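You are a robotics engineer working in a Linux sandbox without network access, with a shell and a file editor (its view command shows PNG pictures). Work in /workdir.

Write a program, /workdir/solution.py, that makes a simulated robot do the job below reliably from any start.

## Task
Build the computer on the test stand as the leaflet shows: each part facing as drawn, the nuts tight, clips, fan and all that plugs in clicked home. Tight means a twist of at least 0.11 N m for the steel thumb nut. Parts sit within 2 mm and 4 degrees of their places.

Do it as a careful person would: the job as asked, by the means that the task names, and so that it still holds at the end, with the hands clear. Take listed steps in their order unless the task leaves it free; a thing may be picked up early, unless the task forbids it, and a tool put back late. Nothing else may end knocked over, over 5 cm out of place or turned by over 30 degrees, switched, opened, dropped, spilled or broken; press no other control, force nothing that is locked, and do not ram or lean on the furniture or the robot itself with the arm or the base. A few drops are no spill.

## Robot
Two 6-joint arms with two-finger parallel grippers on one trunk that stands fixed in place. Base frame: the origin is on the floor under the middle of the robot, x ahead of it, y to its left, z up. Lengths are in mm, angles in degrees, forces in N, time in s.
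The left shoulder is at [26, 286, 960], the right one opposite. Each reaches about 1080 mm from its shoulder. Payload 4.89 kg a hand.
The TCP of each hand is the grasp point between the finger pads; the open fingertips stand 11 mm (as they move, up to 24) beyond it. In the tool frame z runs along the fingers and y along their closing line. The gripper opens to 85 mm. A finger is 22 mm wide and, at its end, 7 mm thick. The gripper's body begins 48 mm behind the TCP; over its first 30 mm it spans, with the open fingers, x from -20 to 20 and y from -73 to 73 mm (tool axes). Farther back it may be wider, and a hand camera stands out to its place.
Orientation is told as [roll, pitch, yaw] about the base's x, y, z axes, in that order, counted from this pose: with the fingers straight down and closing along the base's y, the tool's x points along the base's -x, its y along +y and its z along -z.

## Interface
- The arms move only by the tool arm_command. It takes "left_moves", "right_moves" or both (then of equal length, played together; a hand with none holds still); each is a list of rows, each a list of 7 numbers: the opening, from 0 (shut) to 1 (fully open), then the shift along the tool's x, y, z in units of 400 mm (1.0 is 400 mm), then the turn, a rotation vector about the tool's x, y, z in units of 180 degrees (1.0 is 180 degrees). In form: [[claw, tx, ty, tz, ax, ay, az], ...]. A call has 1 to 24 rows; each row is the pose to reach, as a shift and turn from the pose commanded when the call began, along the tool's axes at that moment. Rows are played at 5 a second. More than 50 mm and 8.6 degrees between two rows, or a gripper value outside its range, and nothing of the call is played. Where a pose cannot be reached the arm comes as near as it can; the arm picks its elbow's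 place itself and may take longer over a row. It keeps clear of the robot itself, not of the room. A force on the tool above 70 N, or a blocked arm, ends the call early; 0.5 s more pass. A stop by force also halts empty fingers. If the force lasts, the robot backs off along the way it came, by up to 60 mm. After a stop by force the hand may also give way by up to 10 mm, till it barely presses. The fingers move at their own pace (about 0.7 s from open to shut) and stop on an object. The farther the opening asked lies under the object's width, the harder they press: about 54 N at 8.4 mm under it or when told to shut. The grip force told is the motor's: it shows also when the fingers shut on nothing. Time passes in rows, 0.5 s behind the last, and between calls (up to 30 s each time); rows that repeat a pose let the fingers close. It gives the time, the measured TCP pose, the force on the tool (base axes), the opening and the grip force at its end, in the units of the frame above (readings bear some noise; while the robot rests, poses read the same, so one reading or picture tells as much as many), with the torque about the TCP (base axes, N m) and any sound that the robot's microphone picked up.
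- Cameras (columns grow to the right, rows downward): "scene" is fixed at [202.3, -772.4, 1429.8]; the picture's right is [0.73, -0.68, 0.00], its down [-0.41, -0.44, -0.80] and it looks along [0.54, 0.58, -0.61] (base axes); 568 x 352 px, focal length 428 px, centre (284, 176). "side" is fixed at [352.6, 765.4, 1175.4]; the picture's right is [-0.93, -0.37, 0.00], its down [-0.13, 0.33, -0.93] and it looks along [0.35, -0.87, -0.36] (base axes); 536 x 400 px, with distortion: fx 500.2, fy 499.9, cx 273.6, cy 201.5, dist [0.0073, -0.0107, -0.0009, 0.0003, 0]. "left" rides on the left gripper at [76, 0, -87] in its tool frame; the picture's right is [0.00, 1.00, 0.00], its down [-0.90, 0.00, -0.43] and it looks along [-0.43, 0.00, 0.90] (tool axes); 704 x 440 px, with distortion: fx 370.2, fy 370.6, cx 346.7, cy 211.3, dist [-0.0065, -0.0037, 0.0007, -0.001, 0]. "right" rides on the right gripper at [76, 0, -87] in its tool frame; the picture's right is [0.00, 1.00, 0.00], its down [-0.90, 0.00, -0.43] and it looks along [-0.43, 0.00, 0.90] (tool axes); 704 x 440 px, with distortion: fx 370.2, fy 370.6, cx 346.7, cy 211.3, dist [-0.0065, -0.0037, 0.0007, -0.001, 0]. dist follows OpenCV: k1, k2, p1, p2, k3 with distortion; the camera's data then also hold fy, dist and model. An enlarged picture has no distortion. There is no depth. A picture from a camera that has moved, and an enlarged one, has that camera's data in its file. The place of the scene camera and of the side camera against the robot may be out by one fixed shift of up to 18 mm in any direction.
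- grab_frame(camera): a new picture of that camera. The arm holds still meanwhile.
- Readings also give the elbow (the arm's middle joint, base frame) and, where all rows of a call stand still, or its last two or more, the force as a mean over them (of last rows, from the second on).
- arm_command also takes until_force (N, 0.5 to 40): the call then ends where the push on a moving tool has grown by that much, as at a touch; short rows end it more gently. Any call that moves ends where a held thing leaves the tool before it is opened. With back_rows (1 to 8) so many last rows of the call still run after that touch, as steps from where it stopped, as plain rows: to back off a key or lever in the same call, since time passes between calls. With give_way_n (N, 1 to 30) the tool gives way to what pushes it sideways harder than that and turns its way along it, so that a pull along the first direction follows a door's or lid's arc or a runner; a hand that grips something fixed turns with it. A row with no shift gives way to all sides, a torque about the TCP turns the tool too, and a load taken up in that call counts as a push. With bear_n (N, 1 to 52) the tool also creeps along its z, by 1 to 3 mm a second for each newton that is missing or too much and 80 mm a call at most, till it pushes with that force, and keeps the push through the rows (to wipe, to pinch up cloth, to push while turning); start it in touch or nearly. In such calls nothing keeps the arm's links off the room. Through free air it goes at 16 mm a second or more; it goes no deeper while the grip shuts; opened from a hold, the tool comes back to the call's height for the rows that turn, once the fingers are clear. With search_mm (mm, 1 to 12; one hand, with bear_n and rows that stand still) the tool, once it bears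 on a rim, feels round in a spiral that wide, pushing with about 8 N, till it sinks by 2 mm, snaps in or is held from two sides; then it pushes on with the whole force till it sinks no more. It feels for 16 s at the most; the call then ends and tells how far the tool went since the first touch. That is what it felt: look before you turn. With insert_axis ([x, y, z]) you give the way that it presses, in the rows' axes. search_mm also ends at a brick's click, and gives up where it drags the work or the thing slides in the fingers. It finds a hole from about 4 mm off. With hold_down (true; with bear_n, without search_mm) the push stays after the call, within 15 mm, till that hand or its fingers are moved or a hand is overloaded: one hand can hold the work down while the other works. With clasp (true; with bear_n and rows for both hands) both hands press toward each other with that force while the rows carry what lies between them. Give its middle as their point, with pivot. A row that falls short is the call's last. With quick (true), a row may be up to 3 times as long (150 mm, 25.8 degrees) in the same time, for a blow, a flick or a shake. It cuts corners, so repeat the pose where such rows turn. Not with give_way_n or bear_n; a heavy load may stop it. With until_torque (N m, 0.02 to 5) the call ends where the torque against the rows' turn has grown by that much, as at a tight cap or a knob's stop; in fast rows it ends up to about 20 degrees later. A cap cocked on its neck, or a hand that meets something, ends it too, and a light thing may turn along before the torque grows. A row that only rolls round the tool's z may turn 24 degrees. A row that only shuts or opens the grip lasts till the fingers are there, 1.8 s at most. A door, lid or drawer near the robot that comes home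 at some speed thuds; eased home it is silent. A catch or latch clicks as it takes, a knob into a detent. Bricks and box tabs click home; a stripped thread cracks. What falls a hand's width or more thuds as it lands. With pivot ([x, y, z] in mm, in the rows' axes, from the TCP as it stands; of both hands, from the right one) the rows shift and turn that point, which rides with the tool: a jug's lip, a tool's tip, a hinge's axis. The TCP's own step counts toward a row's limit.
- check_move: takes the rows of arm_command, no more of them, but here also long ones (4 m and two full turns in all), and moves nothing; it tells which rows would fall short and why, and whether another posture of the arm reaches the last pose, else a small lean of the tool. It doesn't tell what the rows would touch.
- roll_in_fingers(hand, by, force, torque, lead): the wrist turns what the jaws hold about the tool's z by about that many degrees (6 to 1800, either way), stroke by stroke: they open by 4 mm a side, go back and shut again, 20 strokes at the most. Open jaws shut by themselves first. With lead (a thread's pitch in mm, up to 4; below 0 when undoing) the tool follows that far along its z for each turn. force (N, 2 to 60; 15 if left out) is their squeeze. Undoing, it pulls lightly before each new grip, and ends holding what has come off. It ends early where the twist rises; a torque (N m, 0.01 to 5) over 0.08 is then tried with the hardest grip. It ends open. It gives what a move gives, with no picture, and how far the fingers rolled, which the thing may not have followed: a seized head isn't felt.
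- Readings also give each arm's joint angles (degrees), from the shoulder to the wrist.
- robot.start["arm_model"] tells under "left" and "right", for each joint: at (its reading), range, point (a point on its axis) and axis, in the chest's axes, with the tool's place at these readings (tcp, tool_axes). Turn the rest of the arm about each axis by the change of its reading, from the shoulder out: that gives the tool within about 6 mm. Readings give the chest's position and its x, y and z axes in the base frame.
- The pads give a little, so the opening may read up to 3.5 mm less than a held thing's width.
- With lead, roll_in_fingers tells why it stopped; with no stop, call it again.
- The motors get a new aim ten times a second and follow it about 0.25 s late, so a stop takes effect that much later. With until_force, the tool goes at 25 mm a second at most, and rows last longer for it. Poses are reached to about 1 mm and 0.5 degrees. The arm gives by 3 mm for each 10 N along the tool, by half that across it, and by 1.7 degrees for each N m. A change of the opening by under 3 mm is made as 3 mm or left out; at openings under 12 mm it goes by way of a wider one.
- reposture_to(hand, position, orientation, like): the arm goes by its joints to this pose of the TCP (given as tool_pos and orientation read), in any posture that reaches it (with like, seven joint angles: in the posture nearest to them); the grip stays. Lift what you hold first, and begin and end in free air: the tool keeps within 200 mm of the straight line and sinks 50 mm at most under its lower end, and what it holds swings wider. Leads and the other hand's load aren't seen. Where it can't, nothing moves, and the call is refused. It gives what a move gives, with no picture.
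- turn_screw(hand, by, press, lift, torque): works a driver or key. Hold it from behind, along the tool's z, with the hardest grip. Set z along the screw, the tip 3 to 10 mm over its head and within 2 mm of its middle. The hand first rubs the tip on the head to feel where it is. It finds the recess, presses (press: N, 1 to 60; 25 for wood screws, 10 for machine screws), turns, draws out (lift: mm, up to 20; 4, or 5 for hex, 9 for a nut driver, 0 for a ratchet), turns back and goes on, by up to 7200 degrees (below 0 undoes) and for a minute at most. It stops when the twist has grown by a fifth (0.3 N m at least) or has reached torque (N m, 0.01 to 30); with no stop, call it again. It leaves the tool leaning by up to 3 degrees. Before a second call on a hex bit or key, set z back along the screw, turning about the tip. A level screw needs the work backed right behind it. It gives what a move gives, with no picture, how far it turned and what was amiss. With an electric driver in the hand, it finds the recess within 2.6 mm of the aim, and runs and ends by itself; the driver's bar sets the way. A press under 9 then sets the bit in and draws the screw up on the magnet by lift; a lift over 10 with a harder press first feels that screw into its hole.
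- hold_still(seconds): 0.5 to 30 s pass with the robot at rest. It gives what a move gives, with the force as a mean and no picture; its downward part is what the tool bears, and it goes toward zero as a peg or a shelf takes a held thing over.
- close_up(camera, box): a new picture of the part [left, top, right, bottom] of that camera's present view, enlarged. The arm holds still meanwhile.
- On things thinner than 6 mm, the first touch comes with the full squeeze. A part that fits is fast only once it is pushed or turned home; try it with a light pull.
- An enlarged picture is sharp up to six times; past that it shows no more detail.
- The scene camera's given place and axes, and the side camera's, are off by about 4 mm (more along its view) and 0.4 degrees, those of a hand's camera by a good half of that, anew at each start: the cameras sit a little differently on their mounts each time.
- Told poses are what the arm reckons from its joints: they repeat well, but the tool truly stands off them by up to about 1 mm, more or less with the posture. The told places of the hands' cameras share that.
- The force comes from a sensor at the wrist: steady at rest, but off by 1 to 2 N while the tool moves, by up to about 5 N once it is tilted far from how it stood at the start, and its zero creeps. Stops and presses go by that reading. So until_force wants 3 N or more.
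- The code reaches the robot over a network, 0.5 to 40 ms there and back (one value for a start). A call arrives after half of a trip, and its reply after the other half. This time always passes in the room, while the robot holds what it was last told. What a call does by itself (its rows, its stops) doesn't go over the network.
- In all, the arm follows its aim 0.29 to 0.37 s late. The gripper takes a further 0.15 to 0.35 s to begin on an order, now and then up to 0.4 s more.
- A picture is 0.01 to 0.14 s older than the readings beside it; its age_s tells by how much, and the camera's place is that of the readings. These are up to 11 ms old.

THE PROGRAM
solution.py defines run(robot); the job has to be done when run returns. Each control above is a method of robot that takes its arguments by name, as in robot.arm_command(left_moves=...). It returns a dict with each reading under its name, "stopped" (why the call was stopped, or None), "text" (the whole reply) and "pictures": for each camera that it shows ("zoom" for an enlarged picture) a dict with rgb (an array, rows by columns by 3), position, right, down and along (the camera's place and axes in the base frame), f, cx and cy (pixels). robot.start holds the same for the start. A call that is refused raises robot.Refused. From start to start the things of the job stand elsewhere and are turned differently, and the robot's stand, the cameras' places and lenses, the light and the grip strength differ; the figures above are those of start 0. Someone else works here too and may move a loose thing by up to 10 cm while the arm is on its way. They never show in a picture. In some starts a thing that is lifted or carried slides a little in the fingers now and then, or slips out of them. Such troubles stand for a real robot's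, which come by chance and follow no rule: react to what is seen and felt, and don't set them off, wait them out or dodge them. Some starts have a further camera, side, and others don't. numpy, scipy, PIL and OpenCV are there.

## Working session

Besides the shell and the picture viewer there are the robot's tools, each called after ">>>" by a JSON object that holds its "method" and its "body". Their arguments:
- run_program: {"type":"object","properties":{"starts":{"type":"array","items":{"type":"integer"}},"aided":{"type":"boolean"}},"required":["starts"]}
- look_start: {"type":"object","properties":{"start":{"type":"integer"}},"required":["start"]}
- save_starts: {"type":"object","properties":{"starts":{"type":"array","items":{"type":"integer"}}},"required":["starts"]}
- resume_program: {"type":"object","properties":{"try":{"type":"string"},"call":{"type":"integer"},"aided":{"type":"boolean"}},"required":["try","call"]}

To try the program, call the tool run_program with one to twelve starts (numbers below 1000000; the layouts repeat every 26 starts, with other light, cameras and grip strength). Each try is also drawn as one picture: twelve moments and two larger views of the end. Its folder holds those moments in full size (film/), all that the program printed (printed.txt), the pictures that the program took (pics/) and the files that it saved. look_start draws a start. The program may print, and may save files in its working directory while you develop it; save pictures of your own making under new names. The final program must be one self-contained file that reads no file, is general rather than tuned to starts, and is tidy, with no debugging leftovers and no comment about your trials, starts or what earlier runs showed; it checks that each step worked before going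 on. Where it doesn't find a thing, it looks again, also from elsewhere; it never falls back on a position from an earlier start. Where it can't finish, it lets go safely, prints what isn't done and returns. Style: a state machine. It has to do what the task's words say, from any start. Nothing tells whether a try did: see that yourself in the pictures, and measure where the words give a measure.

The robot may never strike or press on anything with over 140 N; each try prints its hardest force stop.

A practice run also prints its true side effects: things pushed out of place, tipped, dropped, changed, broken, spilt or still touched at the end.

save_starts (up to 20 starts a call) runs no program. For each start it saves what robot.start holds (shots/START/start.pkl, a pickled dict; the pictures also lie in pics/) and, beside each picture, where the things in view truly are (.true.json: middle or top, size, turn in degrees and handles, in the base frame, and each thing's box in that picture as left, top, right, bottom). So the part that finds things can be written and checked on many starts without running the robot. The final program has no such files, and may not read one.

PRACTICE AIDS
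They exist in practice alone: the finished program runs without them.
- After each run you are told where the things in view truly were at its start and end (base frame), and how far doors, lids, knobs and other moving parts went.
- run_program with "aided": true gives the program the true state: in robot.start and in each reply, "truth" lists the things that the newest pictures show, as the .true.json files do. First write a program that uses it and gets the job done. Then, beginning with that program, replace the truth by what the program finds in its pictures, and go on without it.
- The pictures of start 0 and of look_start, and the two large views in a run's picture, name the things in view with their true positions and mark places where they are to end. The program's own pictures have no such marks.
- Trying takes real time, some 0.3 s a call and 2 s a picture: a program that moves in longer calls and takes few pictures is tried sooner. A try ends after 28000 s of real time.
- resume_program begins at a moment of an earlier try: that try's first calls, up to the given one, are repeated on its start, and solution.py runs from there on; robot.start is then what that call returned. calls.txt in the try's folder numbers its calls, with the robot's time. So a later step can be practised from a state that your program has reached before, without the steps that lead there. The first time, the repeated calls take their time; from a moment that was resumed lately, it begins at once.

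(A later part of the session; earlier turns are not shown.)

```bash
cd /workdir; cat src/p_job.py; cat src/i_scene.py
```

```text
# ----------------------------------------------------------------------------
# The job, as a state machine.
# ----------------------------------------------------------------------------

MOST_SETBACKS = 24
MOST_INSERTIONS = 3

# Ever wider searches of the whole bench: the views' tilt and turn, and the shift of their places.
SEARCHES = [(22, 60, 50), (22, -60, -50), (38, 0, 75)]
# Pairs of views of the place where a thing was lost: their tilt, their turn to either side, and their range.
LOOKS = [(18, 70, 290), (36, 30, 230), (30, 125, 230)]


class State(enum.Enum):
    CALIBRATE = enum.auto()
    SURVEY = enum.auto()
    CHOOSE = enum.auto()
    SEARCH = enum.auto()
    LOCATE = enum.auto()
    NUDGE = enum.auto()
    PICK = enum.auto()
    CARRY = enum.auto()
    PASS_OVER = enum.auto()
    PUT_DOWN = enum.auto()
    INSERT = enum.auto()
    PRESS = enum.auto()
    TIGHTEN = enum.auto()
    CHECK = enum.auto()
    RECOVER = enum.auto()
    FINISH = enum.auto()
    DONE = enum.auto()


class Job:
    """Goes through the leaflet's steps.  Each state is the method of its name and gives the next state."""

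    def __init__(self, robot):
        self.robot = robot
        self.arms = [Arm(robot, "left"), Arm(robot, "right")]
        self.crew = self.scene = None
        self.step = 0
        self.thing = self.way = None
        self.hints = []
        self.aside = self.clicked = self.unseated = False
        self.setbacks = self.searches = self.insertions = self.presses = 0

    def run(self, state=State.CALIBRATE):
        while state is not State.DONE:
            try:
                state = getattr(self, state.name.lower())()
            except (Trouble, self.robot.Refused) as trouble:
                print(f"{state.name.lower()}: {trouble}")
                self.setbacks += 1
                state = State.DONE if state is State.FINISH else State.FINISH if self.setbacks > MOST_SETBACKS else State.RECOVER

    @property
    def kind(self):
        return STEPS[self.step][0]

    @property
    def base(self):
        """What the present step's part goes onto."""
        return self.scene.stand if self.kind is BOARD else self.scene.of_kind(BOARD)[0]

    @property
    def seat(self):
        return self.base.pose @ STEPS[self.step][1]

    @property
    def hint(self):
        """The next look that is due for a missing thing, as (kind, place, look)."""
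        return next((hint for hint in self.hints if self.scene.missing(hint[0])), None)

    def _hint_at(self, kind, place, looks):
        self.hints[:0] = [(kind, (*place[:2], self.scene.level + 6), look) for look in LOOKS[:looks]]

    def _found_again(self, thing):
        """Whether a close look confirms a thing; the longer the search, the less is asked.  Failed grasps raise doubts."""
        doubts = len(thing.failed_grasps) - 2
        spent = doubts >= 0 and thing.score < SURE + 0.03 * doubts
        return not spent and self.crew.locate(thing, CRISP - 0.06 * self.searches)

    def _lose(self, thing, fall=None):
        """Forget a thing that is not where it seemed to be, or that fell at some place, and look for it round there."""
        self.scene.things.remove(thing)
        if fall is None:
            self.scene.false_sightings.append((thing.kind, thing.centre))
            self._hint_at(thing.kind, thing.centre, len(LOOKS) if thing.score >= SURE else int(len(self.scene.false_sightings) < 5))
        else:
            self._hint_at(thing.kind, fall, len(LOOKS))
        self.thing = None
        return State.CHOOSE

    def _enters_seat(self, sideways, height, turn):
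        """Whether the part stands in its seat so that a push may take it home."""
        return sideways < 2.5 and turn < 10 and height < self.kind.entry

    def _unseat(self):
        """Take the part that failed in its seat for a loose thing again."""
        self.thing.seat, self.thing.exact, self.presses, self.unseated = None, False, 0, True
        raise Trouble(f"the {self.kind.name} is not in its seat")

    def calibrate(self):
        stand = look_for_stand(self.arms, vec(-40, -5, 30) + 12 * (self.setbacks % 3 - 1) * bool(self.setbacks))
        if stand is None:
            raise Trouble("the test stand is not in sight")
        self.scene = Scene(stand)
        crew = Crew(self.arms, self.scene)
        crew.calibrate_cameras()
        self.crew = crew
        return State.SURVEY

    def survey(self):
        middle = self.scene.stand.pose[:3, 3] + 10 * EZ
        sights = self.crew.survey(0, 0, 0) + self.crew.sweep([middle], 30, 0, 255)
        self.scene.discover(sights, [BOARD] + FIXTURES + PARTS[1:])
        self.scene.discover(sights, PARTS, True)
        self.scene.find_pedestal(sights)
        return State.CHOOSE

    def choose(self):
        """Pick the thing to deal with: all parts have to be known, and the seat free, before the mainboard covers the stand."""
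        if self.step == len(STEPS) or self.setbacks > MOST_SETBACKS:
            return State.FINISH
        loose = [thing for thing in self.scene.things if thing.loose]
        wanted = PARTS if self.kind is BOARD and self.searches < 2 else [self.kind]
        parts = [thing for thing in loose if thing.kind is self.kind]
        doubtful = [thing for thing in loose if thing.score < SURE and not thing.exact and thing.kind in wanted]
        if doubtful:
            self.thing = doubtful[0]
            return State.CHOOSE if self._found_again(self.thing) else self._lose(self.thing)
        if self.hint or not parts or (wanted is PARTS and any(self.scene.missing(kind) for kind in PARTS)):
            return State.SEARCH
        part = min(parts, key=lambda thing: length(thing.centre - self.seat[:3, 3])
                   + 200 * (len(thing.failed_grasps) + thing.stuck + (thing.score < SURE)))
        low, high = self.kind.shape.low - 14, self.kind.shape.high + 14
        floor = self.base.pose[2, 3] - self.seat[2, 3]
        room = Boxes.at([((low[0], high[0]), (low[1], high[1]), (floor + 1, high[2] + 40))], self.seat)
        self.thing = (self.scene.loose_in(room, part) + [part])[0]
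        self.aside = self.thing is not part
        return State.LOCATE

    def search(self):
        """Look for missing things: round the last hint, else over the whole bench from ever new sides."""
        lost = None
        if self.hint:
            lost, place, (tilt, turn, range_mm) = self.hints.pop(self.hints.index(self.hint))
            sights = [sight for side in (turn, -turn) for sight in self.crew.sweep([vec(*place)], tilt, side, range_mm)]
        elif self.searches < len(SEARCHES):
            sights = self.crew.survey(*SEARCHES[self.searches])
            self.searches += 1
            self.scene.false_sightings.clear()
        else:
            print(f"no {self.kind.name} was found")
            return State.FINISH
        self.scene.discover(sights, FIXTURES + PARTS, True, lost)
        return State.CHOOSE

    def locate(self):
        """Find the chosen thing exactly, and a way to take it up; what lies on it or too near goes aside first."""
        thing, planner = self.thing, self.crew.planner
        planner.pressed = self.setbacks >= 8
        if not self._found_again(thing):
            self.setbacks += thing.score >= SURE
            return self._lose(thing)
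        lies_in_seat = thing.kind is self.kind and self._enters_seat(*self.kind.offset(thing.pose, self.seat))
        if lies_in_seat and not (self.unseated or self.kind.clicks or self.kind is NUT):
            thing.pose = thing.seat = self.seat
            self.way, self.clicked = None, False
            return State.CHECK
        cover = self.scene.lying_on(thing)
        if not cover:
            self.way = None if self.aside else planner.way_to_turn(thing) or planner.way_to_seat(thing, self.seat)
            self.way = self.way or planner.way_aside(thing)
            if self.way:
                return State.PICK if self.way.grasp else State.NUDGE
            thing.stuck = True
        self.setbacks += 1
        self.thing, self.aside = cover or self.scene.nearest_loose(thing), True
        if not self.thing or self.setbacks > MOST_SETBACKS:
            raise Trouble(f"no hand gets at the {thing.kind.name}")
        return State.LOCATE

    def nudge(self):
        self.setbacks += 1
        self.crew.nudge(self.way, self.thing)
        self.scene.unstick()
        return State.CHOOSE

    def pick(self):
        self.crew.pick(self.way)
        self.insertions, self.unseated, self.hints = 0, False, []
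        return State.CARRY

    def carry(self):
        """Decide where the held thing goes: into its seat, to the other hand, or down on the bench."""
        arm, planner = self.crew.holder, self.crew.planner
        if self.aside or self.insertions >= MOST_INSERTIONS:
            self.way = planner.way_down(arm, arm.grasp, self.thing.pose, None if self.aside else self.seat)
        else:
            self.way = planner.way_on(arm, self.seat)
        if not self.way:
            raise Trouble(f"there is no free spot for the {self.thing.kind.name}")
        return State.INSERT if self.way.seats else State.PUT_DOWN if self.way.arm is arm else State.PASS_OVER

    def pass_over(self):
        self.insertions += 1
        self.crew.pass_over(self.way)
        self.insertions -= 1
        return State.CARRY

    def put_down(self):
        self.crew.put_down(self.way)
        self.setbacks += not self.aside
        self.scene.unstick()
        return State.CHOOSE

    def insert(self):
        self.insertions += 1
        if self.kind is BOARD:
            self._hint_at(REST, self.thing.centre, 1)
        self.clicked = self.crew.insert(self.way, self.base)
        self.thing.pose = self.thing.seat = self.seat
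        return State.TIGHTEN if self.kind is NUT else State.CHECK

    def press(self):
        self.presses += 1
        self.clicked = self.crew.press(self.thing, self.base)
        self.way = None
        return State.CHECK

    def tighten(self):
        self.presses += 1
        self.way = self.crew.tighten(self.thing, self.base)
        self.clicked = True
        return State.CHECK

    def check(self):
        """See that the part sits in its seat, from where the hand is and, in doubt, from two sides."""
        needs_click = (self.kind.clicks or self.kind is NUT) and not self.clicked
        for arm in (self.way.arm, None) if self.way else (None,):
            sideways, height, turn = self.crew.seat_error(self.thing, self.base, arm)
            home = sideways < 1.6 and height < (2.5 if self.clicked and self.kind.clicks else 1.2) and turn < 3
            if home:
                break
        if home and (not needs_click or (self.presses >= 2 and height < 0.5 and self.kind is not NUT)):
            print(f"{self.kind.name} fitted")
            self.step += 1
            self.thing = None
            self.setbacks = self.searches = self.presses = 0
            self.scene.unstick()
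            self.scene.false_sightings.clear()
            return State.CHOOSE
        latched_askew = self.kind.clicks and self.clicked and height < 1
        if self._enters_seat(sideways, height, turn) and not latched_askew and self.presses < (6 if self.kind is NUT else 3):
            return State.TIGHTEN if self.kind is NUT else State.PRESS
        return self._unseat()

    def recover(self):
        """Get the hands clear and find out what they hold."""
        if not self.crew:
            return State.CALIBRATE
        for arm in sorted(self.arms, key=lambda arm: bool(arm.grasp)):
            arm.aim = arm.pose
            if arm.grasp:
                arm.draw_back(EZ, 10 + arm.grasp.thing.kind.entry)
            elif arm.asked < FULL_OPENING:
                arm.let_go(min(max(arm.asked, arm.opening + 6), FULL_OPENING))
        arm = self.crew.holder
        if arm and self.crew.still_holds(arm):
            return State.CARRY
        if arm:
            place, arm.grasp = apply(arm.held_pose, self.thing.kind.shape.centre), None
            return self._lose(self.thing, place)
        if self.thing and self.thing.seat is not None:
            self.way, self.clicked = None, self.clicked and self.kind is not NUT
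            return State.CHECK
        return State.CHOOSE if len(self.scene.things) > 2 else State.SURVEY

    def finish(self):
        """Lay down what is still held, take the hands clear and tell what is not done."""
        if self.step < len(STEPS):
            print("not done: " + ", ".join(kind.name for kind, _ in STEPS[self.step:]))
        arm = self.crew and self.crew.holder
        if arm:
            self.crew.lay_off(arm)
        for arm in self.arms if self.crew else ():
            self.crew.park(arm)
        return State.DONE


def run(robot):
    Job(robot).run()


# ----------------------------------------------------------------------------
# The scene: what is where.
# ----------------------------------------------------------------------------

# Boxes in the stand's frame: the benches, the wall, the leaflet's prop, and the neighbours' work on either side.
KEEP_OUT = [((-2000, 2000), (-262, 600), (-740, 0)), ((-2000, 2000), (322, 600), (0, 1200)),
            ((-215, 205), (160, 330), (0, 55)), ((-215, 205), (215, 330), (0, 150)),
            ((-1200, -535), (-230, 330), (0, 55)), ((-1200, -600), (120, 330), (0, 280)),
            ((-1250, -690), (-190, 330), (0, 420)), ((575, 1200), (-330, 100), (0, 45))]
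BENCH_AREA = ((-530, 580), (-275, 300))
FREE_BENCH = ((-452, 462), (-240, 280), (0, 0))
SPOT_YAWS = 12
USUAL_BENCH_HEIGHT = 740.0
CERTAIN, SURE, LIKELY, POSSIBLE = 0.75, 0.42, 0.28, 0.2
# The share of its edges that close views confirm of a thing that is really there.
CRISP = 0.46


class Thing:
    """A thing that was found; seat is its place once it is fitted, and stuck tells that no hand got at it."""

    def __init__(self, kind, placed, score=1.0):
        self.kind, self.pose, self.score = kind, placed, score
        self.seat, self.held, self.exact, self.stuck = None, False, False, False
        self.failed_grasps = []

    @property
    def centre(self):
        return apply(self.pose, self.kind.shape.centre)

    @property
    def body(self):
        return self.kind.shape, self.pose

    @property
    def loose(self):
        return bool(self.kind.grips) and self.seat is None and not self.held

    @property
    def movable(self):
        return self.loose and not self.stuck

    def boxes(self):
        return Boxes.at(self.kind.shape.hull, self.pose)


class Scene:
    """All that is known to be on the bench or in a hand, and the places at which a sighting proved false."""

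    def __init__(self, stand):
        self.stand, self.leaflet = Thing(STAND, stand), Thing(LEAFLET, stand @ LEAFLET_BY_STAND)
        self.things = [self.stand, self.leaflet]
        self.false_sightings = []

    @property
    def level(self):
        return self.stand.pose[2, 3]

    def local(self, points):
        return apply(inverse(self.stand.pose), points)
< truncated lines 358-404 >
...hing) if other.movable]
        return next((other for other in near if overlap(thing, other) > max(1.5, overlap(other, thing) + 0.5)), None)

    def free_spots(self, thing, up, shoulders):
        """Poses, in rounds of SPOT_YAWS, in which a thing can lie with a direction of its own up, and their costs.

        Spots cost more where only one arm reaches them, and near the bench's edge for what may roll.
        """
        attitude = thing.kind.shape.resting(up)
        places, costs = self._places_on_rest(thing) if thing.kind is BOARD else self._free_places(thing, attitude)
        costs += sum(np.maximum(length((places - shoulder)[:, :2]) - 860, 0) / 12 for shoulder in shoulders)
        if thing.kind.turns == ROUND and abs(up[2]) < 0.5:
            costs += np.maximum(FREE_BENCH[1][0] + 50 - self.local(places)[:, 1], 0) / 8
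        best = []
        for k in np.argsort(costs)[:np.isfinite(costs).sum()]:
            if len(best) < 50 and np.sum(length(places[best] - places[k]) < 70) < (50 if thing.kind is BOARD else 8):
                best.append(k)
        spots = pose(places[best, None], self.stand.pose[:3, :3] @ yaws(SPOT_YAWS)) @ attitude
        spots, costs = spots.reshape(-1, 4, 4), np.repeat(costs[best], SPOT_YAWS)
        if thing.kind is BOARD:
            around = [Boxes.at(KEEP_OUT[1:], self.stand.pose)] + [t.boxes() for t in self.things if t.kind not in (BOARD, REST)]
            gaps = Boxes.at(BOARD.shape.hull[:2], spots).gaps(Boxes.joined(around), 6)
            costs += np.where(gaps > 1, 6 / np.maximum(gaps, 1), np.inf)
        return spots, costs

    def _places_on_rest(self, board):
        """Points on the board's rest, which is under where the board has lain unless it was seen, and their costs."""
        middle = next((rest.centre for rest in self.of_kind(REST)), board.centre)
        shifts = np.array([(x, y, 0) for x in range(-45, 46, 15) for y in range(-45, 46, 15)])
        return middle * (1, 1, 0) + (self.level + REST.shape.high[2]) * EZ + shifts, length(shifts) / 25

    def _free_places(self, thing, attitude):
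        """Points on the bench, the rack and the block, and their costs by the room that they leave round a thing."""
        radius = length(apply(attitude, thing.kind.shape.vertices)[:, :2]).max()
        places, rooms = [], []
        for ground in [None] + [holder for holder in self.things if holder.kind in (RACK, BLOCK)]:
            xs, ys, (_, top) = ground.kind.shape.spans[0] if ground else FREE_BENCH
            axes = [np.linspace(low + 0.8 * radius + 6, high - 0.8 * radius - 6, int((high - low) / 15)) for low, high in (xs, ys)]
            grid = apply((ground or self.stand).pose, list(itertools.product(*axes, [top])))
            around = [Boxes.at(KEEP_OUT[1:], self.stand.pose)] + [t.boxes() for t in self.things if t not in (thing, ground)]
            if ground and radius < 20:
                around.append(Boxes.at(ground.kind.shape.spans[1:], ground.pose))
            if not ground or 1.6 * radius + 12 < min(np.ptp(xs), np.ptp(ys)):
                places.append(grid)
                rooms.append(Boxes.at([((0, 0), (0, 0), (-top, 60))], pose(grid)).gaps(Boxes.joined(around), radius + 32) - radius)
        places, rooms = np.concatenate(places), np.concatenate(rooms)
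        where_it_lay = length((places - thing.centre)[:, :2]) < 50
        costs = 80 / np.maximum(rooms, 1) + length(places - self.stand.pose[:3, 3]) / 200 + 20 * where_it_lay
        return places, np.where(rooms > 3, costs, np.inf)

    def meeting_places(self):
        """Points at which two hands may meet, and their costs: low over the bench and far from its edge is best."""
        places = np.array(list(itertools.product((-400, -290, -190, 0, 190, 290, 400), (-330, -195, -135, -70), (75, 125, 190))))
        costs = places[:, 2] / 60 + (np.maximum(-places[:, 1] - 110, 0) / 70) ** 2 + (places[:, 0] == 0)
        return apply(self.stand.pose, places), costs

    def covered(self, point, view):
        """Whether a view shows known parts round a point: they hide it, or their colours are what is seen there."""
        pixels, distances = view.project(point + 4.5 * direction(np.arange(0, 360, 60)))
        depth, owner, colour, normal = trace([thing.body for thing in self.near(point, 10) if thing.kind.grips], view, pixels)
        explained = colour_match(view.sample(pixels), expected_features(colour, normal)) > 0.55
        return np.mean((owner >= 0) & (explained | (depth < distances - 3))) > 0.6

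    def on_bench(self, points):
        x, y, _ = np.moveaxis(self.local(points), -1, 0)
        return (BENCH_AREA[0][0] < x) & (x < BENCH_AREA[0][1]) & (BENCH_AREA[1][0] < y) & (y < BENCH_AREA[1][1])

    def shows(self, view, points):
        """Which points are on the bench and not hidden from a view by the leaflet."""
        eye, ends = (apply(inverse(self.leaflet.pose), place) for place in (view.position, points))
        crossing = eye + (ends - eye) * eye[2] / (eye[2] - ends[..., 2:])
        hidden = (eye[2] * ends[..., 2] < 0) & (np.abs(crossing[..., 0]) < 208) & (crossing[..., 1] > 10)
        return self.on_bench(points) & ~hidden

    def _candidates(self, kinds, sights, all_ups):
        """Template matches on the bench and, for what may have fallen, on the mainboard."""
        found = candidates(kinds, sights, all_ups, self.shows)
        for board in self.of_kind(BOARD) * all_ups:
            radius = BOARD.shape.radius
            raised = [(view, apply(board.pose, 2 * EZ), radius)
                      for view, middle, reach in sights if length(middle - board.centre) < reach + radius]
            on_board = candidates([kind for kind in kinds if kind in PARTS[1:]], raised, True,
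                                  lambda view, points: np.all(np.abs(apply(inverse(board.pose), points)) < BOARD.shape.high + 5, -1))
            found = {kind: matches + on_board.get(kind, []) for kind, matches in found.items()}
        return found

    def _comb(self, kind, sights):
        """The best find, if any, of a thing that may lean on others or lie on top of them, in sights of one place."""
        views, (_, middle, radius) = [view for view, _, _ in sights], sights[0]
        for view in views:
            view.discount([thing.body for thing in self.things if thing.kind.grips and not thing.held])
        ground, apart = middle * (1, 1, 0) + self.level * EZ, max(0.3 * kind.shape.radius, 9)
        false, tried, best = [place for false_kind, place in self.false_sightings if false_kind is kind], [], (POSSIBLE, None)
        for _, start, _ in leaning_candidates(kind, views, ground, radius, range(0, 72, 4 * kind.cell + 2), self.shows):
            centre = apply(start, kind.shape.centre)
            if sum(length(centre - place) < apart for place in tried) < 6:
                tried.append(centre)
                score, placed = refine(kind, start, views, self.occluders(kind, start), 2.5 * kind.cell + 2)
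                refuted = any(length(apply(placed, kind.shape.centre) - place) < 6 for place in false)
                if score > best[0] and not refuted and self.plausible(kind, placed):
                    best = score, placed
            if len(tried) == 40 or best[0] > CERTAIN:
                break
        return [] if best[1] is None else [Thing(kind, best[1], best[0])]

    def discover(self, sights, kinds, all_ups=False, lost=None):
        """Look in the sights for the things of these kinds that are not known for sure, and hardest for a lost kind."""
        views, kinds = [view for view, _, _ in sights], [kind for kind in kinds if self.missing(kind, SURE) > 0]
        for kind, matches in self._candidates(kinds, sights, all_ups).items():
            wanted, apart = self.missing(kind, SURE), max(0.3 * kind.shape.radius, 9)
            known = [thing.centre for thing in self.of_kind(kind) if thing.score >= SURE and not thing.held]
            known += [place for false_kind, place in self.false_sightings if false_kind is kind]
            found, tried = [thing for thing in self.of_kind(kind) if thing.score < SURE], []
            self.things = [thing for thing in self.things if thing not in found]
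            if kind is lost and kind.grips and sights:
                found += self._comb(kind, sights)
            matches.sort(key=lambda match: -match[0] * kind.likelihood(match[1])
                         * (0.4 if self.covered(apply(match[1], kind.shape.centre), match[2]) else 1))
            for _, start, view in matches:
                centre = apply(start, kind.shape.centre)
                sure = [thing.centre for thing in found if thing.score >= SURE]
                if len(sure) >= wanted or len(tried) >= 3 * wanted + (16 if all_ups else 6):
                    break
                if any(length((centre - place)[:2]) < apart for place in known + sure):
                    continue
                if any(shift < 4 and turn < 15 for shift, turn in (distance(start, other) for other in tried)):
                    continue
                tried.append(start)
                chosen = [view] + best_views([v for v in views if v is not view], centre, 2 + 2 * (kind.cell > 2))
                score, placed = refine(kind, start, chosen, self.occluders(kind, start), 2.5 * kind.cell + 2)
                score *= 0.6 if kind.cell == 1 and self.covered(centre, view) else 1
                if score > POSSIBLE and self.plausible(kind, placed):
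                    found.append(Thing(kind, placed, score))
            for thing in sorted(found, key=lambda thing: -thing.score):
                if self.missing(kind) > 0 and self.plausible(kind, thing.pose):
                    thing.pose = nut_way_round(thing.pose, EZ) if kind is NUT else thing.pose
                    self.things.append(thing)

    def relocate(self, thing, views, least):
        """Fit a loose thing exactly to close views.  Tells whether it is there, with at least that share of its edges."""
        kind, others = thing.kind, self.occluders(thing.kind, thing.pose, thing)

        def fitted(start, reach, thorough):
            score, placed = refine(kind, start, views, others, reach, thorough)
            return score * self.plausible(kind, placed, thing), placed

        best = fitted(thing.pose, 7, True)
        if best[0] < 0.55:
            ground = thing.centre * (1, 1, 0) + EZ * max(apply(thing.pose, kind.shape.vertices)[:, 2].min(), self.level)
            matches = candidates([kind], [(view, ground, 12 + 0.5 * kind.shape.radius) for view in views], True)[kind]
            starts = [start for _, start, _ in matches[:4]] + [shifted(thing.pose, rise * EZ) for rise in (7, -7)]
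            starts += look_alikes(kind, best[1])
            starts += [shifted(best[1], way * (2 + 2 * kind.cell) * axis) for axis in best[1][:3, :3].T for way in (1, -1)]
            starts += [spun(kind, best[1], rot(axis, lean))
                       for axis in (EX, EY, EZ) for lean in (18, -18) if abs(best[1][2, :3] @ axis) < 0.8]
            tries = [fitted(start, 2.5 * kind.cell + 2, False) for start in starts]
            for _, start in sorted(tries, key=lambda result: -result[0])[:2]:
                best = max(best, fitted(start, 2, True), key=lambda result: result[0])
        score, placed = best
        if kind in (STICK, COOLER) and placed[2, 2] > 0.96 and abs(placed[2, 3] - self.level) < 9:
            flat_score, flat = fit_flat(kind, placed, self.level, views, others)
            placed = flat if 1.2 * flat_score > score and self.plausible(kind, flat, thing) else placed
        edges = kind.faint * edge_quality(kind.shape, placed, views, others, budget=200, tolerance=0.5)[0]
        if score < POSSIBLE or edges < least:
            return False
        thing.score, thing.exact = max(score, SURE) if edges >= CRISP else LIKELY, True
        if kind is NUT:
            placed = nut_way_round(placed, thing.pose[:3, 2] + 0.1 * EZ)
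        thing.pose = clip_way_round(placed, views) if kind is CLIP else placed
        return True

    def unstick(self):
        """Something has been taken away, so each thing deserves a new try."""
        for thing in self.things:
            thing.stuck = False

    def nearest_loose(self, thing):
        """The loose thing that lies nearest to a thing, if it is within a hand's width."""
        gaps = {other: other.boxes().gaps(thing.boxes(), 40)[0] for other in self.things if other.movable and other is not thing}
        return min((other for other in gaps if gaps[other] < 40), key=gaps.get, default=None)

    def find_pedestal(self, sights):
        """The processor's pedestal is under it if that lies high with nothing else to bear it; else it shows."""
        for processor in self.of_kind(PROCESSOR):
            under = pose(processor.centre * (1, 1, 0) + self.level * EZ, rot(EZ, heading(processor.pose[:3, 0])))
            if processor.pose[2, 3] > self.level + 8 and self.plausible(PEDESTAL, under, processor):
                self.things.append(Thing(PEDESTAL, under))
        self.discover(sights, [PEDESTAL])

    def fit_leaflet(self, views):
        start = self.stand.pose @ LEAFLET_BY_STAND
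        prior = start, stiffness((15, 5, 0.3), (0.3, 0.2, 2), self.stand.pose)
        self.leaflet.pose = fit_shape(LEAFLET.shape, start, views, 16, prior, budget=100, finest=2)


def find_stand(views):
    """The stand's pose in pictures from high above, or None."""
    sights = [(view, view.on_level(view.centre, USUAL_BENCH_HEIGHT), 420) for view in views]
    results = []
    for _, start, view in candidates([STAND], sights)[STAND][:5]:
        chosen = [view] + best_views([v for v in views if v is not view], start[:3, 3], 2)
        placed = fit_shape(STAND.shape, start, chosen, 16, (start, stiffness(30, (0.3, 0.3, 10))), budget=200, finest=3)
        results.append((judge(STAND, placed, chosen, ()), placed))
    score, placed = max(results, key=lambda result: result[0], default=(0, None))
    return placed if score > POSSIBLE else None


def bench_gain(views, stand=None):
    """The gains that make the commonest greyish colour, round the stand if that is known, the bench's grey."""
    places = [(x, y, 0) for x in range(-400, 400, 12) for y in range(-240, 110, 12) if x < -135 or y < -125]
    colours = []
    for view in views:
        pixels = np.mgrid[:view.width:9, :view.height:9].reshape(2, -1).T if stand is None else view.project(apply(stand, places))[0]
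        pixels = pixels[view.holds(pixels) & ~view.behind_fingers(pixels)].astype(int)
        colours.append(cv2.blur(view.rgb, (5, 5))[pixels[:, 1], pixels[:, 0]])
    colours = np.concatenate(colours).astype(float)
    colours = colours[::1 + len(colours) // 800]
    features = colour_features(colours) * (0.4, 1, 1)
    alike = length(features[:, None] - features) < 0.05
    greyish = length(features[:, 1:]) < 0.3
    return np.float32(BENCH / np.median(colours[alike[(alike.sum(1) * greyish).argmax()]], axis=0))
```

```bash
cd /workdir; cat src/m_plan.py; cat src/b_kin.py
```

```text
# ----------------------------------------------------------------------------
# Planning: which hand takes a part, how, and by what way it comes to its seat.
# ----------------------------------------------------------------------------

MOST_TILT = 66.0
HOVER, LIFT = 5.0, 35.0
AWKWARD, DEAD_END = 26.0, 120.0
NUT_WIDTH, LEAST_HOLD = 16.0, 6.6
# What is up as a nut is turned over in stages: it is stood on its rim, and then let go leaning, so that it falls flat.
NUT_STAGES = [unit(vec(1, 0, -0.2)), unit(vec(1, 0, 1.3))]
TURNS = Rotation.random(900, random_state=1).as_matrix()


def fingertip_heights(tools, widths):
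    """How high the lowest corner of the fingertips stands at each tool pose."""
    x, y, z, height = np.moveaxis(tools[..., 2, :], -1, 0)
    return height + z * fingertip_reach(widths) - 11 * np.abs(x) - (widths / 2 + 9) * np.abs(y)


class Site:
    """Poses at which one hand may take a part or let it go, with what each grasp costs at each of them.

    Reach is worked out for all grasps at once, room only for those that come into question.
    At a tight site the fingers may graze things, and the hand makes do with less room.
    """

    def __init__(self, arm, grasps, poses, obstacles, floor, lift, retreat, tight=False):
        self.arm, self.grasps, self.obstacles, self.retreat = arm, grasps, obstacles, retreat
        self.finger_gap, self.body_gap, self.spread = (-0.4, 1.0, 7.0) if tight else (0.6, 4.0, 13.0)
        self.tools = poses @ grasps.tools[:, None]
        tilts = angle_between(self.tools[..., :3, 2], -EZ)
        usable = (tilts < MOST_TILT) & (fingertip_heights(self.tools, grasps.widths[:, None]) > floor + self.finger_gap)
        tools = self.tools[usable]
        ease = np.min([arm.kinematics.ease(t) for t in (tools, shifted(tools, EZ * lift), backed(tools, retreat))], 0)
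        self.costs = np.full(tilts.shape, np.inf)
        self.costs[usable] = np.where(ease > JOINT_MARGIN, (tilts[usable] / 25) ** 2 + 12 / np.maximum(ease, 1), np.inf)
        self.checked = np.zeros(len(tilts), bool)

    def check(self, rows):
        """Add what lack of room costs these grasps."""
        rows = rows[~self.checked[rows]]
        self.checked[rows] = True
        for width in np.unique(self.grasps.widths[rows]):
            alike = rows[self.grasps.widths[rows] == width]
            row, column = np.nonzero(np.isfinite(self.costs[alike]))
            if len(row):
                self.costs[alike[row], column] += self._room_costs(self.tools[alike[row], column], width)

    def _room_costs(self, tools, width):
        costs = np.full(len(tools), np.inf)
        narrow = Boxes.at(finger_spans(width + 4, width), tools).gaps(self.obstacles, 3)
        fits = narrow > self.finger_gap
        if fits.any():
            tools, narrow = tools[fits], narrow[fits]
            wide = Boxes.at(finger_spans(min(width + 13, FULL_OPENING)), tools).gaps(self.obstacles, 1)
            body = Boxes.joined([Boxes.at(body_spans(min(width + self.spread, FULL_OPENING)), tools)] + [
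                link_boxes(self.arm.kinematics, self.arm.kinematics.solve(t)) for t in (tools, backed(tools, self.retreat))])
            body = body.gaps(self.obstacles, 12)
            cramped = 4 / np.maximum(narrow, 0.8) + 8 * np.maximum(0.8 - narrow, 0) + 1.5 * (wide < 0.5) + 3 * np.maximum(4 - body, 0)
            costs[fits] = np.where(body > self.body_gap, cramped + 12 / np.maximum(body, 1), np.inf)
        return costs

    def tool(self, row):
        return self.tools[row, self.costs[row].argmin()]


def cheapest_grasps(sites, count=1, limit=np.inf):
    """The cheapest grasps that fit at all the sites, one of each group, as (cost, row)."""
    grasps, checked = sites[0].grasps, np.zeros(len(sites[0].checked), bool)
    chunk = max(24, 240 // max(site.costs.shape[1] for site in sites))
    while True:
        totals = grasps.costs + sum(site.costs.min(1) for site in sites)
        order = np.argsort(totals)[:np.sum(totals < limit)]
        sure = order[checked[order]]
        leaders = sure[np.sort(np.unique(grasps.groups[sure], return_index=True)[1])][:count]
        bound = totals[leaders[-1]] if len(leaders) == count else limit
        rows = order[~checked[order] & (totals[order] + 2.3 * len(sites) < bound)][:chunk]
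        if not len(rows):
            return [(totals[row], row) for row in leaders]
        checked[rows] = True
        for site in sites:
            site.check(rows)
            rows = rows[np.isfinite(site.costs[rows].min(1))]


class Way:
    """A hand's way to a part or with it: the tool's pose at its end, the grasp, and what all that follows costs.

    seats tells that it ends in the part's seat; shift is by how much the fingertips then move the part, from behind or on_top.
    """

    def __init__(self, cost, arm, tool, grasp, seats=False, shift=None, on_top=False):
        self.cost, self.arm, self.tool, self.grasp = cost, arm, tool, grasp
        self.seats, self.shift, self.on_top = seats, shift, on_top


def cheapest(ways):
    return min((way for way in ways if way), key=lambda way: way.cost, default=None)


class Planner:
    """Finds ways in a scene; when pressed, it makes do with less room."""

    def __init__(self, scene, arms):
        self.scene, self.arms = scene, arms
        self.pressed = False

    def other(self, arm):
        return self.arms[arm is self.arms[0]]

    def pick_site(self, arm, thing, placed=None, tight=False, rough=None):
        """Each grasp's cost at a thing where it lies, or at another place; what failed on it before costs more."""
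        poses = thing.pose[None] if rough else thing.kind.equals(thing.pose if placed is None else placed)
        site = Site(arm, rough or thing.kind.grasps, poses, self.scene.obstacles([thing]), self.scene.level,
                    LIFT / 2 if tight else LIFT, APPROACH, tight)
        site.costs += self._failures(site, thing)
        return site

    @staticmethod
    def _failures(site, thing):
        """What likeness to the grasps that have failed on a thing costs at a site."""
        misses = [distance(site.tools, tool) for tool in thing.failed_grasps]
        return sum(5 * np.exp(-(shift / 8) ** 2 - (turn / 25) ** 2) for shift, turn in misses)

    def seat_sites(self, thing, seat):
        """Each arm's site at a seat; they are tight if no hand has room there, or if the job is pressed."""
        sites = {arm: self.seat_site(arm, thing, seat, thing.kind.grasps) for arm in self.arms}
        if self.pressed or not any(cheapest_grasps([site]) for site in sites.values()):
            return {arm: self.seat_site(arm, thing, seat, thing.kind.grasps, True) for arm in self.arms}
        return sites

    def seat_site(self, arm, thing, seat, grasps, tight=False):
        kind, rise = thing.kind, thing.kind.entry + HOVER + 8
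        turns = pose(rotation=yaws(48)) if kind is NUT else kind.symmetries
        return Site(arm, grasps, shifted(seat, kind.drop * EZ) @ turns, self.scene.obstacles([thing]),
                    seat[2, 3] - 45, rise - kind.drop, rise, tight)

    @staticmethod
    def _way(cost, site, row, thing):
        grasps = site.grasps
        return Way(cost, site.arm, site.tool(row), Grasp(thing, inverse(grasps.tools[row]), grasps.widths[row], grasps.exact))

    def _direct(self, picks, seats, thing):
        best = None
        for pick in sorted(picks, key=lambda site: site.costs.min()):
            for cost, row in cheapest_grasps([pick, seats[pick.arm]], limit=best.cost if best else np.inf):
                best = self._way(cost, pick, row, thing)
        return best

    def _free_spots(self, thing, up):
        return self.scene.free_spots(thing, up, [arm.kinematics.base for arm in self.arms])

    def _way_aside(self, thing, tight=False, rough=None):
        picks = [self.pick_site(arm, thing, None, tight, rough) for arm in self.arms]
        ways = [self._way(cost, site, row, thing) for site in picks for cost, row in cheapest_grasps([site], 10)]
        ways.sort(key=lambda way: way.cost)
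        return next((way for way in ways if self.way_down(way.arm, way.grasp, way.tool @ way.grasp.hold)), None)

    def way_aside(self, thing):
        """The best way to take a thing up in order to lay it on a free spot; if need be a tight or rough grasp, or a nudge."""
        way = self._way_aside(thing)
        if not (way and way.cost < AWKWARD):
            way = cheapest([way, self._way_aside(thing, True)])
        if thing.kind is BOARD or (way and way.cost < AWKWARD):
            return way
        rough = rough_grasps(thing.kind.shape, thing.pose)
        if rough:
            rough.costs += 4 * len(thing.failed_grasps)
        return cheapest([way, rough and self._way_aside(thing, True, rough), self.way_to_nudge(thing)])

    @staticmethod
    def _next_stage(thing, lain):
        """For a nut that is not upright, what is to be up when it is let go next, in a list."""
        return [up for up in NUT_STAGES if thing.kind is NUT and up[2] > lain[2, 2] + 0.45][:1]

    def way_to_turn(self, thing):
        """The best way to take up a nut that is not upright, so that it can be turned by a stage."""
        ways = []
        for up, arm in itertools.product(self._next_stage(thing, thing.pose), self.arms):
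            pick = self.pick_site(arm, thing)
            spots = shifted(self._free_spots(thing, up)[0].reshape(-1, SPOT_YAWS, 4, 4)[::9].reshape(-1, 4, 4), 3.5 * EZ)
            down = Site(arm, NUT.grasps, spots, self.scene.obstacles([thing]), self.scene.level, 20, 20)
            ways += [self._way(cost, pick, row, thing) for cost, row in cheapest_grasps([pick, down])]
        return cheapest(ways)

    def _free_shifts(self, thing):
        """The shifts over the bench in which a thing meets nothing, as (what they and the pick after them cost, shift).

        Where the bench is free under it, the thing will lie flat afterwards.
        """
        shape, obstacles, flat = thing.kind.shape, self.scene.obstacles([thing]), levelled(thing.kind, thing.pose)
        flat = shifted(flat, (self.scene.level - apply(flat, shape.vertices)[:, 2].min()) * EZ)

        def room(placed, shifts):
            return Boxes.at(shape.hull, shifted(placed, shifts + 2 * EZ), 0).gaps(obstacles, 2)[0]

        ways = direction(heading(self.scene.stand.pose[:3, 0]) + np.arange(0, 360, 22.5))
        for shift in np.concatenate([span * ways for span in (12, 25, 50, 85, 130)]):
            inside = all(low < x < high for x, (low, high) in zip(self.scene.local(thing.centre + shift), FREE_BENCH[:2]))
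            if inside and room(thing.pose, np.outer(np.linspace(0, 1, 16), shift)) > room(thing.pose, 0) - 1:
                placed = shifted(flat if room(flat, shift) > 0 else thing.pose, shift)
                picks = [self.pick_site(arm, thing, placed) for arm in self.arms]
                yield min([cost for site in picks for cost, _ in cheapest_grasps([site])] + [60]) + length(shift) / 20, shift

    def way_to_nudge(self, thing):
        """The best way to push or drag a thing, with shut fingertips, to where a hand gets at it more easily.

        Fingertips may slide on a smooth top, so each failure makes dragging dearer.
        """
        foot = thing.centre * (1, 1, 0) + apply(thing.pose, thing.kind.shape.vertices)[:, 2].min() * EZ
        obstacles, ways = self.scene.obstacles([thing]), []
        shifts = sorted(self._free_shifts(thing), key=lambda choice: choice[0])
        for (onward, shift), on_top in itertools.product(shifts, (False, True)):
            basic = 6 + onward / 2 + 6 * on_top * len(thing.failed_grasps)
            if (on_top and length(shift) > 100) or (ways and basic + 4 + 2 * on_top > cheapest(ways).cost):
                continue
            frame = pose(foot, rot(EZ, heading(shift)))
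            tips, stroke = nudges(thing.kind.shape, inverse(frame) @ thing.pose, on_top), shift + 4 * unit(shift)
            for arm in self.arms:
                sites = [Site(arm, tips, shifted(frame, share * stroke)[None], obstacles, foot[2], 0, 25, True)
                         for share in (0, 0.33, 0.67, 1)]
                sites[0].costs += 6 * self._failures(sites[0], thing)
                ways += [Way(basic + cost / 4, arm, sites[0].tool(row), None, shift=stroke, on_top=on_top)
                         for cost, row in cheapest_grasps(sites)]
        return cheapest(ways)

    def way_to_seat(self, thing, seat):
        """The best way to take a thing up so that it reaches its seat, directly or by way of the other hand."""
        picks = [self.pick_site(arm, thing) for arm in self.arms]
        seats = self.seat_sites(thing, seat)
        best = self._direct(picks, seats, thing)
        if thing.kind in (BOARD, NUT) or (best and best.cost < AWKWARD):
            return best
        for pick in picks:
            givers = cheapest_grasps([pick], 70)
            takers = self._takers(seats[self.other(pick.arm)], thing) if givers else []
            for cost, row in givers:
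                if not takers or (best and cost + takers[0][0] + 4 > best.cost):
                    break
                way = self._way(cost, pick, row, thing)
                meeting = self._handover(pick.arm, way.grasp, takers, best.cost - cost if best else np.inf)
                if meeting:
                    way.cost += meeting.cost
                    best = cheapest([best, way])
        return best

    def way_on(self, arm, seat):
        """Where a held thing goes next on its way to a seat: into it, to the other hand, or down for a better grasp."""
        grasp = arm.grasp
        passable = grasp.exact and grasp.thing.kind not in (BOARD, NUT)
        way = self.way_in(arm, grasp, seat) if grasp.exact else None
        if passable and not (way and way.cost < AWKWARD):
            way = cheapest([way, self.way_over(arm, seat)])
        way = way or self.way_down(arm, grasp, grasp.thing.pose, seat)
        if passable and not (way and way.cost < DEAD_END):
            return self.way_over(arm, seat, and_back=True) or way
        return way

    def way_in(self, arm, grasp, seat):
        """The tool's pose at the seat for a grasp that is had already."""
        site = self.seat_site(arm, grasp.thing, seat, Grasps.single(inverse(grasp.hold), grasp.width), True)
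        return cheapest(Way(cost, arm, shifted(site.tool(0), -grasp.thing.kind.drop * EZ), grasp, True)
                        for cost, _ in cheapest_grasps([site]))

    def _ways_down(self, arm, grasp, up):
        """For each yaw the best way to a free spot, as (way, the thing's pose there); fingers that stand out let it fall a little."""
        thing = grasp.thing
        spots, costs = self._free_spots(thing, up)
        if not len(spots):
            return []
        grounds = np.min(spots[:, 2, :3] @ thing.kind.shape.vertices.T, axis=1) + spots[:, 2, 3]
        falls = np.maximum(grounds + 0.3 - fingertip_heights(spots @ inverse(grasp.hold), grasp.width), 0)
        site = Site(arm, Grasps.single(inverse(grasp.hold), grasp.width), shifted(spots, falls[:, None] * EZ),
                    self.scene.obstacles([thing]), self.scene.level, 20, 20, True)
        site.check(np.arange(1))
        costs = np.where(falls < 15, site.costs[0] + costs + falls, np.inf)
        best = costs.reshape(-1, SPOT_YAWS).argmin(0) * SPOT_YAWS + np.arange(SPOT_YAWS)
        return [(Way(costs[k], arm, site.tools[0, k], grasp), spots[k]) for k in best if np.isfinite(costs[k])]

    def way_down(self, arm, grasp, lain, seat=None):
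        """The way to a free spot where a held thing will lie as it has lain, and from which it best gets to a seat.

        A nut that is not upright is turned by a stage, if its grasp allows that.
        """
        thing, up = grasp.thing, grasp.thing.kind.side_up(lain)
        ups = [up, lain[2, :3]] if grasp.exact and angle_between(up, lain[2, :3]) > 8 else [lain[2, :3], up]
        stage = self._next_stage(thing, lain)
        ways = next(filter(None, (self._ways_down(arm, grasp, side) for side in stage + ups)), [])
        if seat is not None and not stage:
            seats = self.seat_sites(thing, seat)
            for way, spot in ways:
                picks = [self.pick_site(user, thing, spot) for user in self.arms]
                onward = self._direct(picks, seats, thing)
                way.cost += min(onward.cost, 60) if onward else DEAD_END + self._unhandiness(picks, spot, seat, thing)
        return cheapest(way for way, _ in ways)

    @staticmethod
    def _unhandiness(picks, placed, seat, thing):
        """For a thing with no direct way to its seat: how hard it is to take up, or for the board, how far it has yet to turn."""
        if thing.kind is BOARD:
            return distance(placed, seat)[1] / 4
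        return min([cost for site in picks for cost, _ in cheapest_grasps([site])] + [DEAD_END])

    def way_over(self, giver, seat, and_back=False):
        """The other hand's way to take over what the giver holds, to fit it or to give it back in a better grasp.

        The way's tool pose fixes where the two hands meet.
        """
        thing = giver.grasp.thing
        takers = self._takers(self.seat_sites(thing, seat)[giver if and_back else self.other(giver)], thing)
        return self._handover(giver, giver.grasp, self._go_betweens(takers, thing) if and_back and takers else takers)

    def _go_betweens(self, takers, thing):
        """Grasps from which one of the takers can take over, in the takers' form."""
        grasps = thing.kind.grasps
        order = np.argsort(grasps.costs)
        rows = order[np.unique(grasps.groups[order], return_index=True)[1]]
        tools, widths = grasps.tools[rows], grasps.widths[rows]
        onward = [cost + self._crowding(Grasp(thing, inverse(tool), width), tools, widths) for cost, tool, width in takers[:24:3]]
        return list(zip(grasps.costs[rows] + np.min(onward, 0), tools, widths))

    @staticmethod
    def _crowding(grasp, tools, widths):
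        """What nearness to a hand in a grasp costs a second hand at tool poses in the thing's frame."""
        opened, costs = min(grasp.width + 14, FULL_OPENING), np.zeros(len(tools))
        first = Boxes.at(finger_spans(opened, grasp.width) + body_spans(opened), inverse(grasp.hold))
        for width in np.unique(widths):
            alike = widths == width
            gaps = Boxes.at(finger_spans(width + 14, width) + body_spans(width + 14), tools[alike]).gaps(first, 12)
            costs[alike] = np.where(gaps > 2.2, 16 / np.maximum(gaps, 1), np.inf)
        return costs

    @staticmethod
    def _takers(site, thing):
        """Grasps that fit at a seat, as (cost, tool in the thing's frame, width), the cheapest first."""
        return [(cost, like @ site.grasps.tools[row], site.grasps.widths[row])
                for cost, row in cheapest_grasps([site], 240 // len(thing.kind.symmetries)) for like in thing.kind.symmetries]

    def _handover(self, giver, grasp, takers, limit=np.inf):
        if not takers:
            return None
        costs, tools, widths = map(np.array, zip(*takers))
        costs += self._crowding(grasp, tools, widths)
        for k in np.argsort(costs)[:4]:
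            if costs[k] + 3 < limit:
                taking = Grasp(grasp.thing, inverse(tools[k]), widths[k])
                for cost, meeting in self._meeting(giver, grasp, taking):
                    return Way(costs[k] + cost, self.other(giver), meeting @ tools[k], taking)
        return None

    def _meeting(self, giver, giving, taking):
        """Yields (cost, pose of the thing) for places over the bench at which both hands can hold it."""
        taker, shape = self.other(giver), giving.thing.kind.shape
        hands = ((giver, inverse(giving.hold)), (taker, inverse(taking.hold)))
        tilts = np.array([angle_between(TURNS @ tool[:3, 2], -EZ) for _, tool in hands])
        turns = np.argsort(tilts.max(0))[:160]
        places, place_costs = self.scene.meeting_places()
        poses = pose(places[:, None] - TURNS[turns] @ shape.centre, TURNS[turns]).reshape(-1, 4, 4)
        ease = np.min([arm.kinematics.ease(backed(poses @ tool, way)) for arm, tool in hands for way in (0, APPROACH + 10)], 0)
        costs = (place_costs[:, None] + (tilts.max(0)[turns] / 50) ** 2).ravel() + 25 / np.maximum(ease, 1)
        usable = np.flatnonzero(ease > 8)
        usable = usable[np.argsort(costs[usable])][:60]
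        if not len(usable):
            return
        obstacles = self.scene.obstacles([giving.thing])
        postures = [arm.kinematics.solve(poses[usable] @ tool) for arm, tool in hands]
        apart = [arm.kinematics.solve(backed(poses[usable] @ tool, APPROACH + 10)) for arm, tool in hands]
        bodies = [giver.boxes(postures[0], giving.width + 14, giving), giver.boxes(apart[0], giving.width + 14),
                  taker.boxes(postures[1], taking.width + 14), taker.boxes(apart[1], taking.width + 14)]
        gaps = np.min([body.gaps(obstacles, 25) for body in bodies], 0)
        for k in np.flatnonzero(gaps > 20):
            links = [link_boxes(arm.kinematics, q[k:k + 1]) for (arm, _), q in zip(hands, postures)]
            if min(links[0].gaps(taker.boxes(postures[1][k], 40), 25)[0], links[1].gaps(giver.boxes(postures[0][k], 40), 25)[0]) > 20:
                yield costs[usable[k]], poses[usable[k]]

    def _leaning_site(self, arm, thing, point, width, leans, sides, heights, count):
        """A site for fingertips over a point of a thing, leaning and shifted along their width, at many yaws.

        The pads always reach down to LEAST_HOLD over the point.
        """
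        tools, costs = [], []
        for lean, side, height in itertools.product(leans, sides, heights):
            turn = rot(EY, lean) @ FINGERS_DOWN
            tips = vec(side + 5 * turn[0, 2], 0, height + 11 * abs(turn[2, 0]))
            across, _, beyond = (LEAST_HOLD * EZ - tips) @ turn
            if abs(across) < 11 and beyond < 0:
                tools.append(pose(tips - turn[:, 2] * fingertip_reach(width), turn))
                costs.append((side / 4) ** 2 + height / 2 + (lean / 20) ** 2)
        rows = np.arange(len(tools))
        grasps = Grasps(np.array(tools), np.full(len(rows), width), np.array(costs), rows)
        site = Site(arm, grasps, pose(point, yaws(count)), self.scene.obstacles([thing]), point[2] - 1, 14, 14, True)
        for chunk in np.array_split(rows, math.ceil(len(rows) / 5)):
            site.check(chunk)
        return site

    def way_to_press(self, thing):
        """The best pose of shut fingers on the top of a thing that sits in its seat."""
        top = apply(thing.pose, EZ * thing.kind.shape.high[2])
        sites = [self._leaning_site(arm, thing, top, 0.0, range(-30, 31, 5), [0], [0], 24) for arm in self.arms]
        return cheapest(Way(cost, site.arm, site.tool(row), None) for site in sites for cost, row in cheapest_grasps([site]))

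    def strokes(self, arm, nut):
        """The best arc over which a hand can turn a nut on its stud: (cost, tool at the arc's start, degrees)."""
        arcs = []
        for choices in (([0], [0], [2]), (range(-33, 34, 2), range(-9, 10, 3), (2, 3, 4))):
            site = self._leaning_site(arm, nut, nut.pose[:3, 3], NUT_WIDTH, *choices, 72)
            for stroke in (10, 15, 20, 30, 40, 60, 90, 135, 180, 270):
                worst = np.max([np.roll(site.costs, k, 1) for k in range(stroke // 5 + 1)], 0) + site.grasps.costs[:, None]
                arcs.append((worst.min() + 300 / stroke, site.tools.reshape(-1, 4, 4)[worst.argmin()], stroke))
            if min(arc[0] for arc in arcs) < 12:
                break
        return min(arcs, key=lambda arc: arc[0])


# ----------------------------------------------------------------------------
# Arm kinematics: base turn, three parallel joints and a wrist.
# ----------------------------------------------------------------------------

class Kinematics:
    """Closed-form kinematics of one arm, in the posture family that the arm starts in."""

    def __init__(self, model, chest):
        moving = [0, 1, 3, 4, 5, 6]
        points = apply(chest, np.array(model["point"])[moving])
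        axes = np.array(model["axis"])[moving] @ chest[:3, :3].T
        tcp = apply(chest, model["tcp"])
        self.limits = np.array(model["range"], float)[moving]
        self.limits[2, 0], self.limits[4, 0] = 10.0, 12.0
        self.base = points[0]
        self.mirror = 1.0 if axes[0][2] > 0 else -1.0
        across = unit(axes[1])

        def in_plane(a, b):
            return float(np.linalg.norm((b - a) - across * ((b - a) @ across)))

        self.upper = in_plane(points[1], points[2])
        self.fore = in_plane(points[2], points[3])
        self.offset = abs(float((points[4] - points[0]) @ across))
        self.wrist = abs(float((points[5] - points[4]) @ axes[4]))
        self.hand = abs(float((tcp - points[4]) @ axes[5]))

    def _frame(self, turn, pitch):
        """The arm plane's normal, and the directions along and across the last link in that plane."""
        out = EX * np.cos(turn) + EY * self.mirror * np.sin(turn)
        inward = -EX * np.sin(turn) + EY * self.mirror * np.cos(turn)
        return out, inward, out * np.cos(pitch) - EZ * np.sin(pitch), -out * np.sin(pitch) - EZ * np.cos(pitch)

    def chain(self, q):
        """Tool poses, and the joint centres from the shoulder to the wrist, for any array of postures."""
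        a1, a2, a3, a4, a5, a6 = np.moveaxis(np.radians(q), -1, 0)[..., None]
        out, inward, link, down = self._frame(a1, a2 + a3 - a4)
        elbow = self.base + self.upper * (out * np.sin(a2) + EZ * np.cos(a2))
        first = elbow + self.fore * (out * np.sin(a2 + a3) + EZ * np.cos(a2 + a3))
        second = first + inward * self.offset
        third = second + link * self.wrist
        z = down * np.sin(a5) + inward * np.cos(a5)
        x = -link * np.cos(a6) + (inward * np.sin(a5) - down * np.cos(a5)) * np.sin(a6)
        return pose(third + z * self.hand, np.stack([x, np.cross(z, x), z], -1)), (elbow, first, second, third, inward)

    def forward(self, q):
        return self.chain(q)[0]

    def solve(self, tools):
        """Joint angles for any array of tool poses; not numbers where out of reach."""
        x, z = tools[..., :3, 0], tools[..., :3, 2]
        third = tools[..., :3, 3] - z * self.hand - self.base
        with np.errstate(invalid="ignore", divide="ignore"):
            a1 = (np.arctan2(self.mirror * third[..., 1], third[..., 0])
                  - np.arcsin(self.offset / np.hypot(third[..., 0], third[..., 1])))[..., None]
            out = self._frame(a1, 0.0)[0]
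            pitch = np.arctan2(-dot(z, out), -z[..., 2:])
            _, inward, link, down = self._frame(a1, pitch)
            a5 = np.arccos(np.clip(dot(z, inward), -1, 1))
            a6 = np.arctan2(dot(x, inward * np.sin(a5) - down * np.cos(a5)), -dot(x, link))
            first = third - link * self.wrist
            reach, height = dot(first, out), first[..., 2:]
            cosine = (reach ** 2 + height ** 2 - self.upper ** 2 - self.fore ** 2) / (2 * self.upper * self.fore)
            a3 = np.arccos(cosine)
        a2 = np.arctan2(reach, height) - np.arctan2(self.fore * np.sin(a3), self.upper + self.fore * cosine)
        return np.degrees(np.concatenate([a1, a2, a3, a2 + a3 - pitch, a5, a6], -1))

    def margin(self, q):
        """Degrees to the nearest joint limit or singular posture; far below 0 out of reach."""
        return np.nan_to_num(np.minimum(q - self.limits[:, 0], self.limits[:, 1] - q).min(-1), nan=-180.0)

    def ease(self, tools):
        """The margin with which tool poses are reached."""
        return self.margin(self.solve(tools))
```

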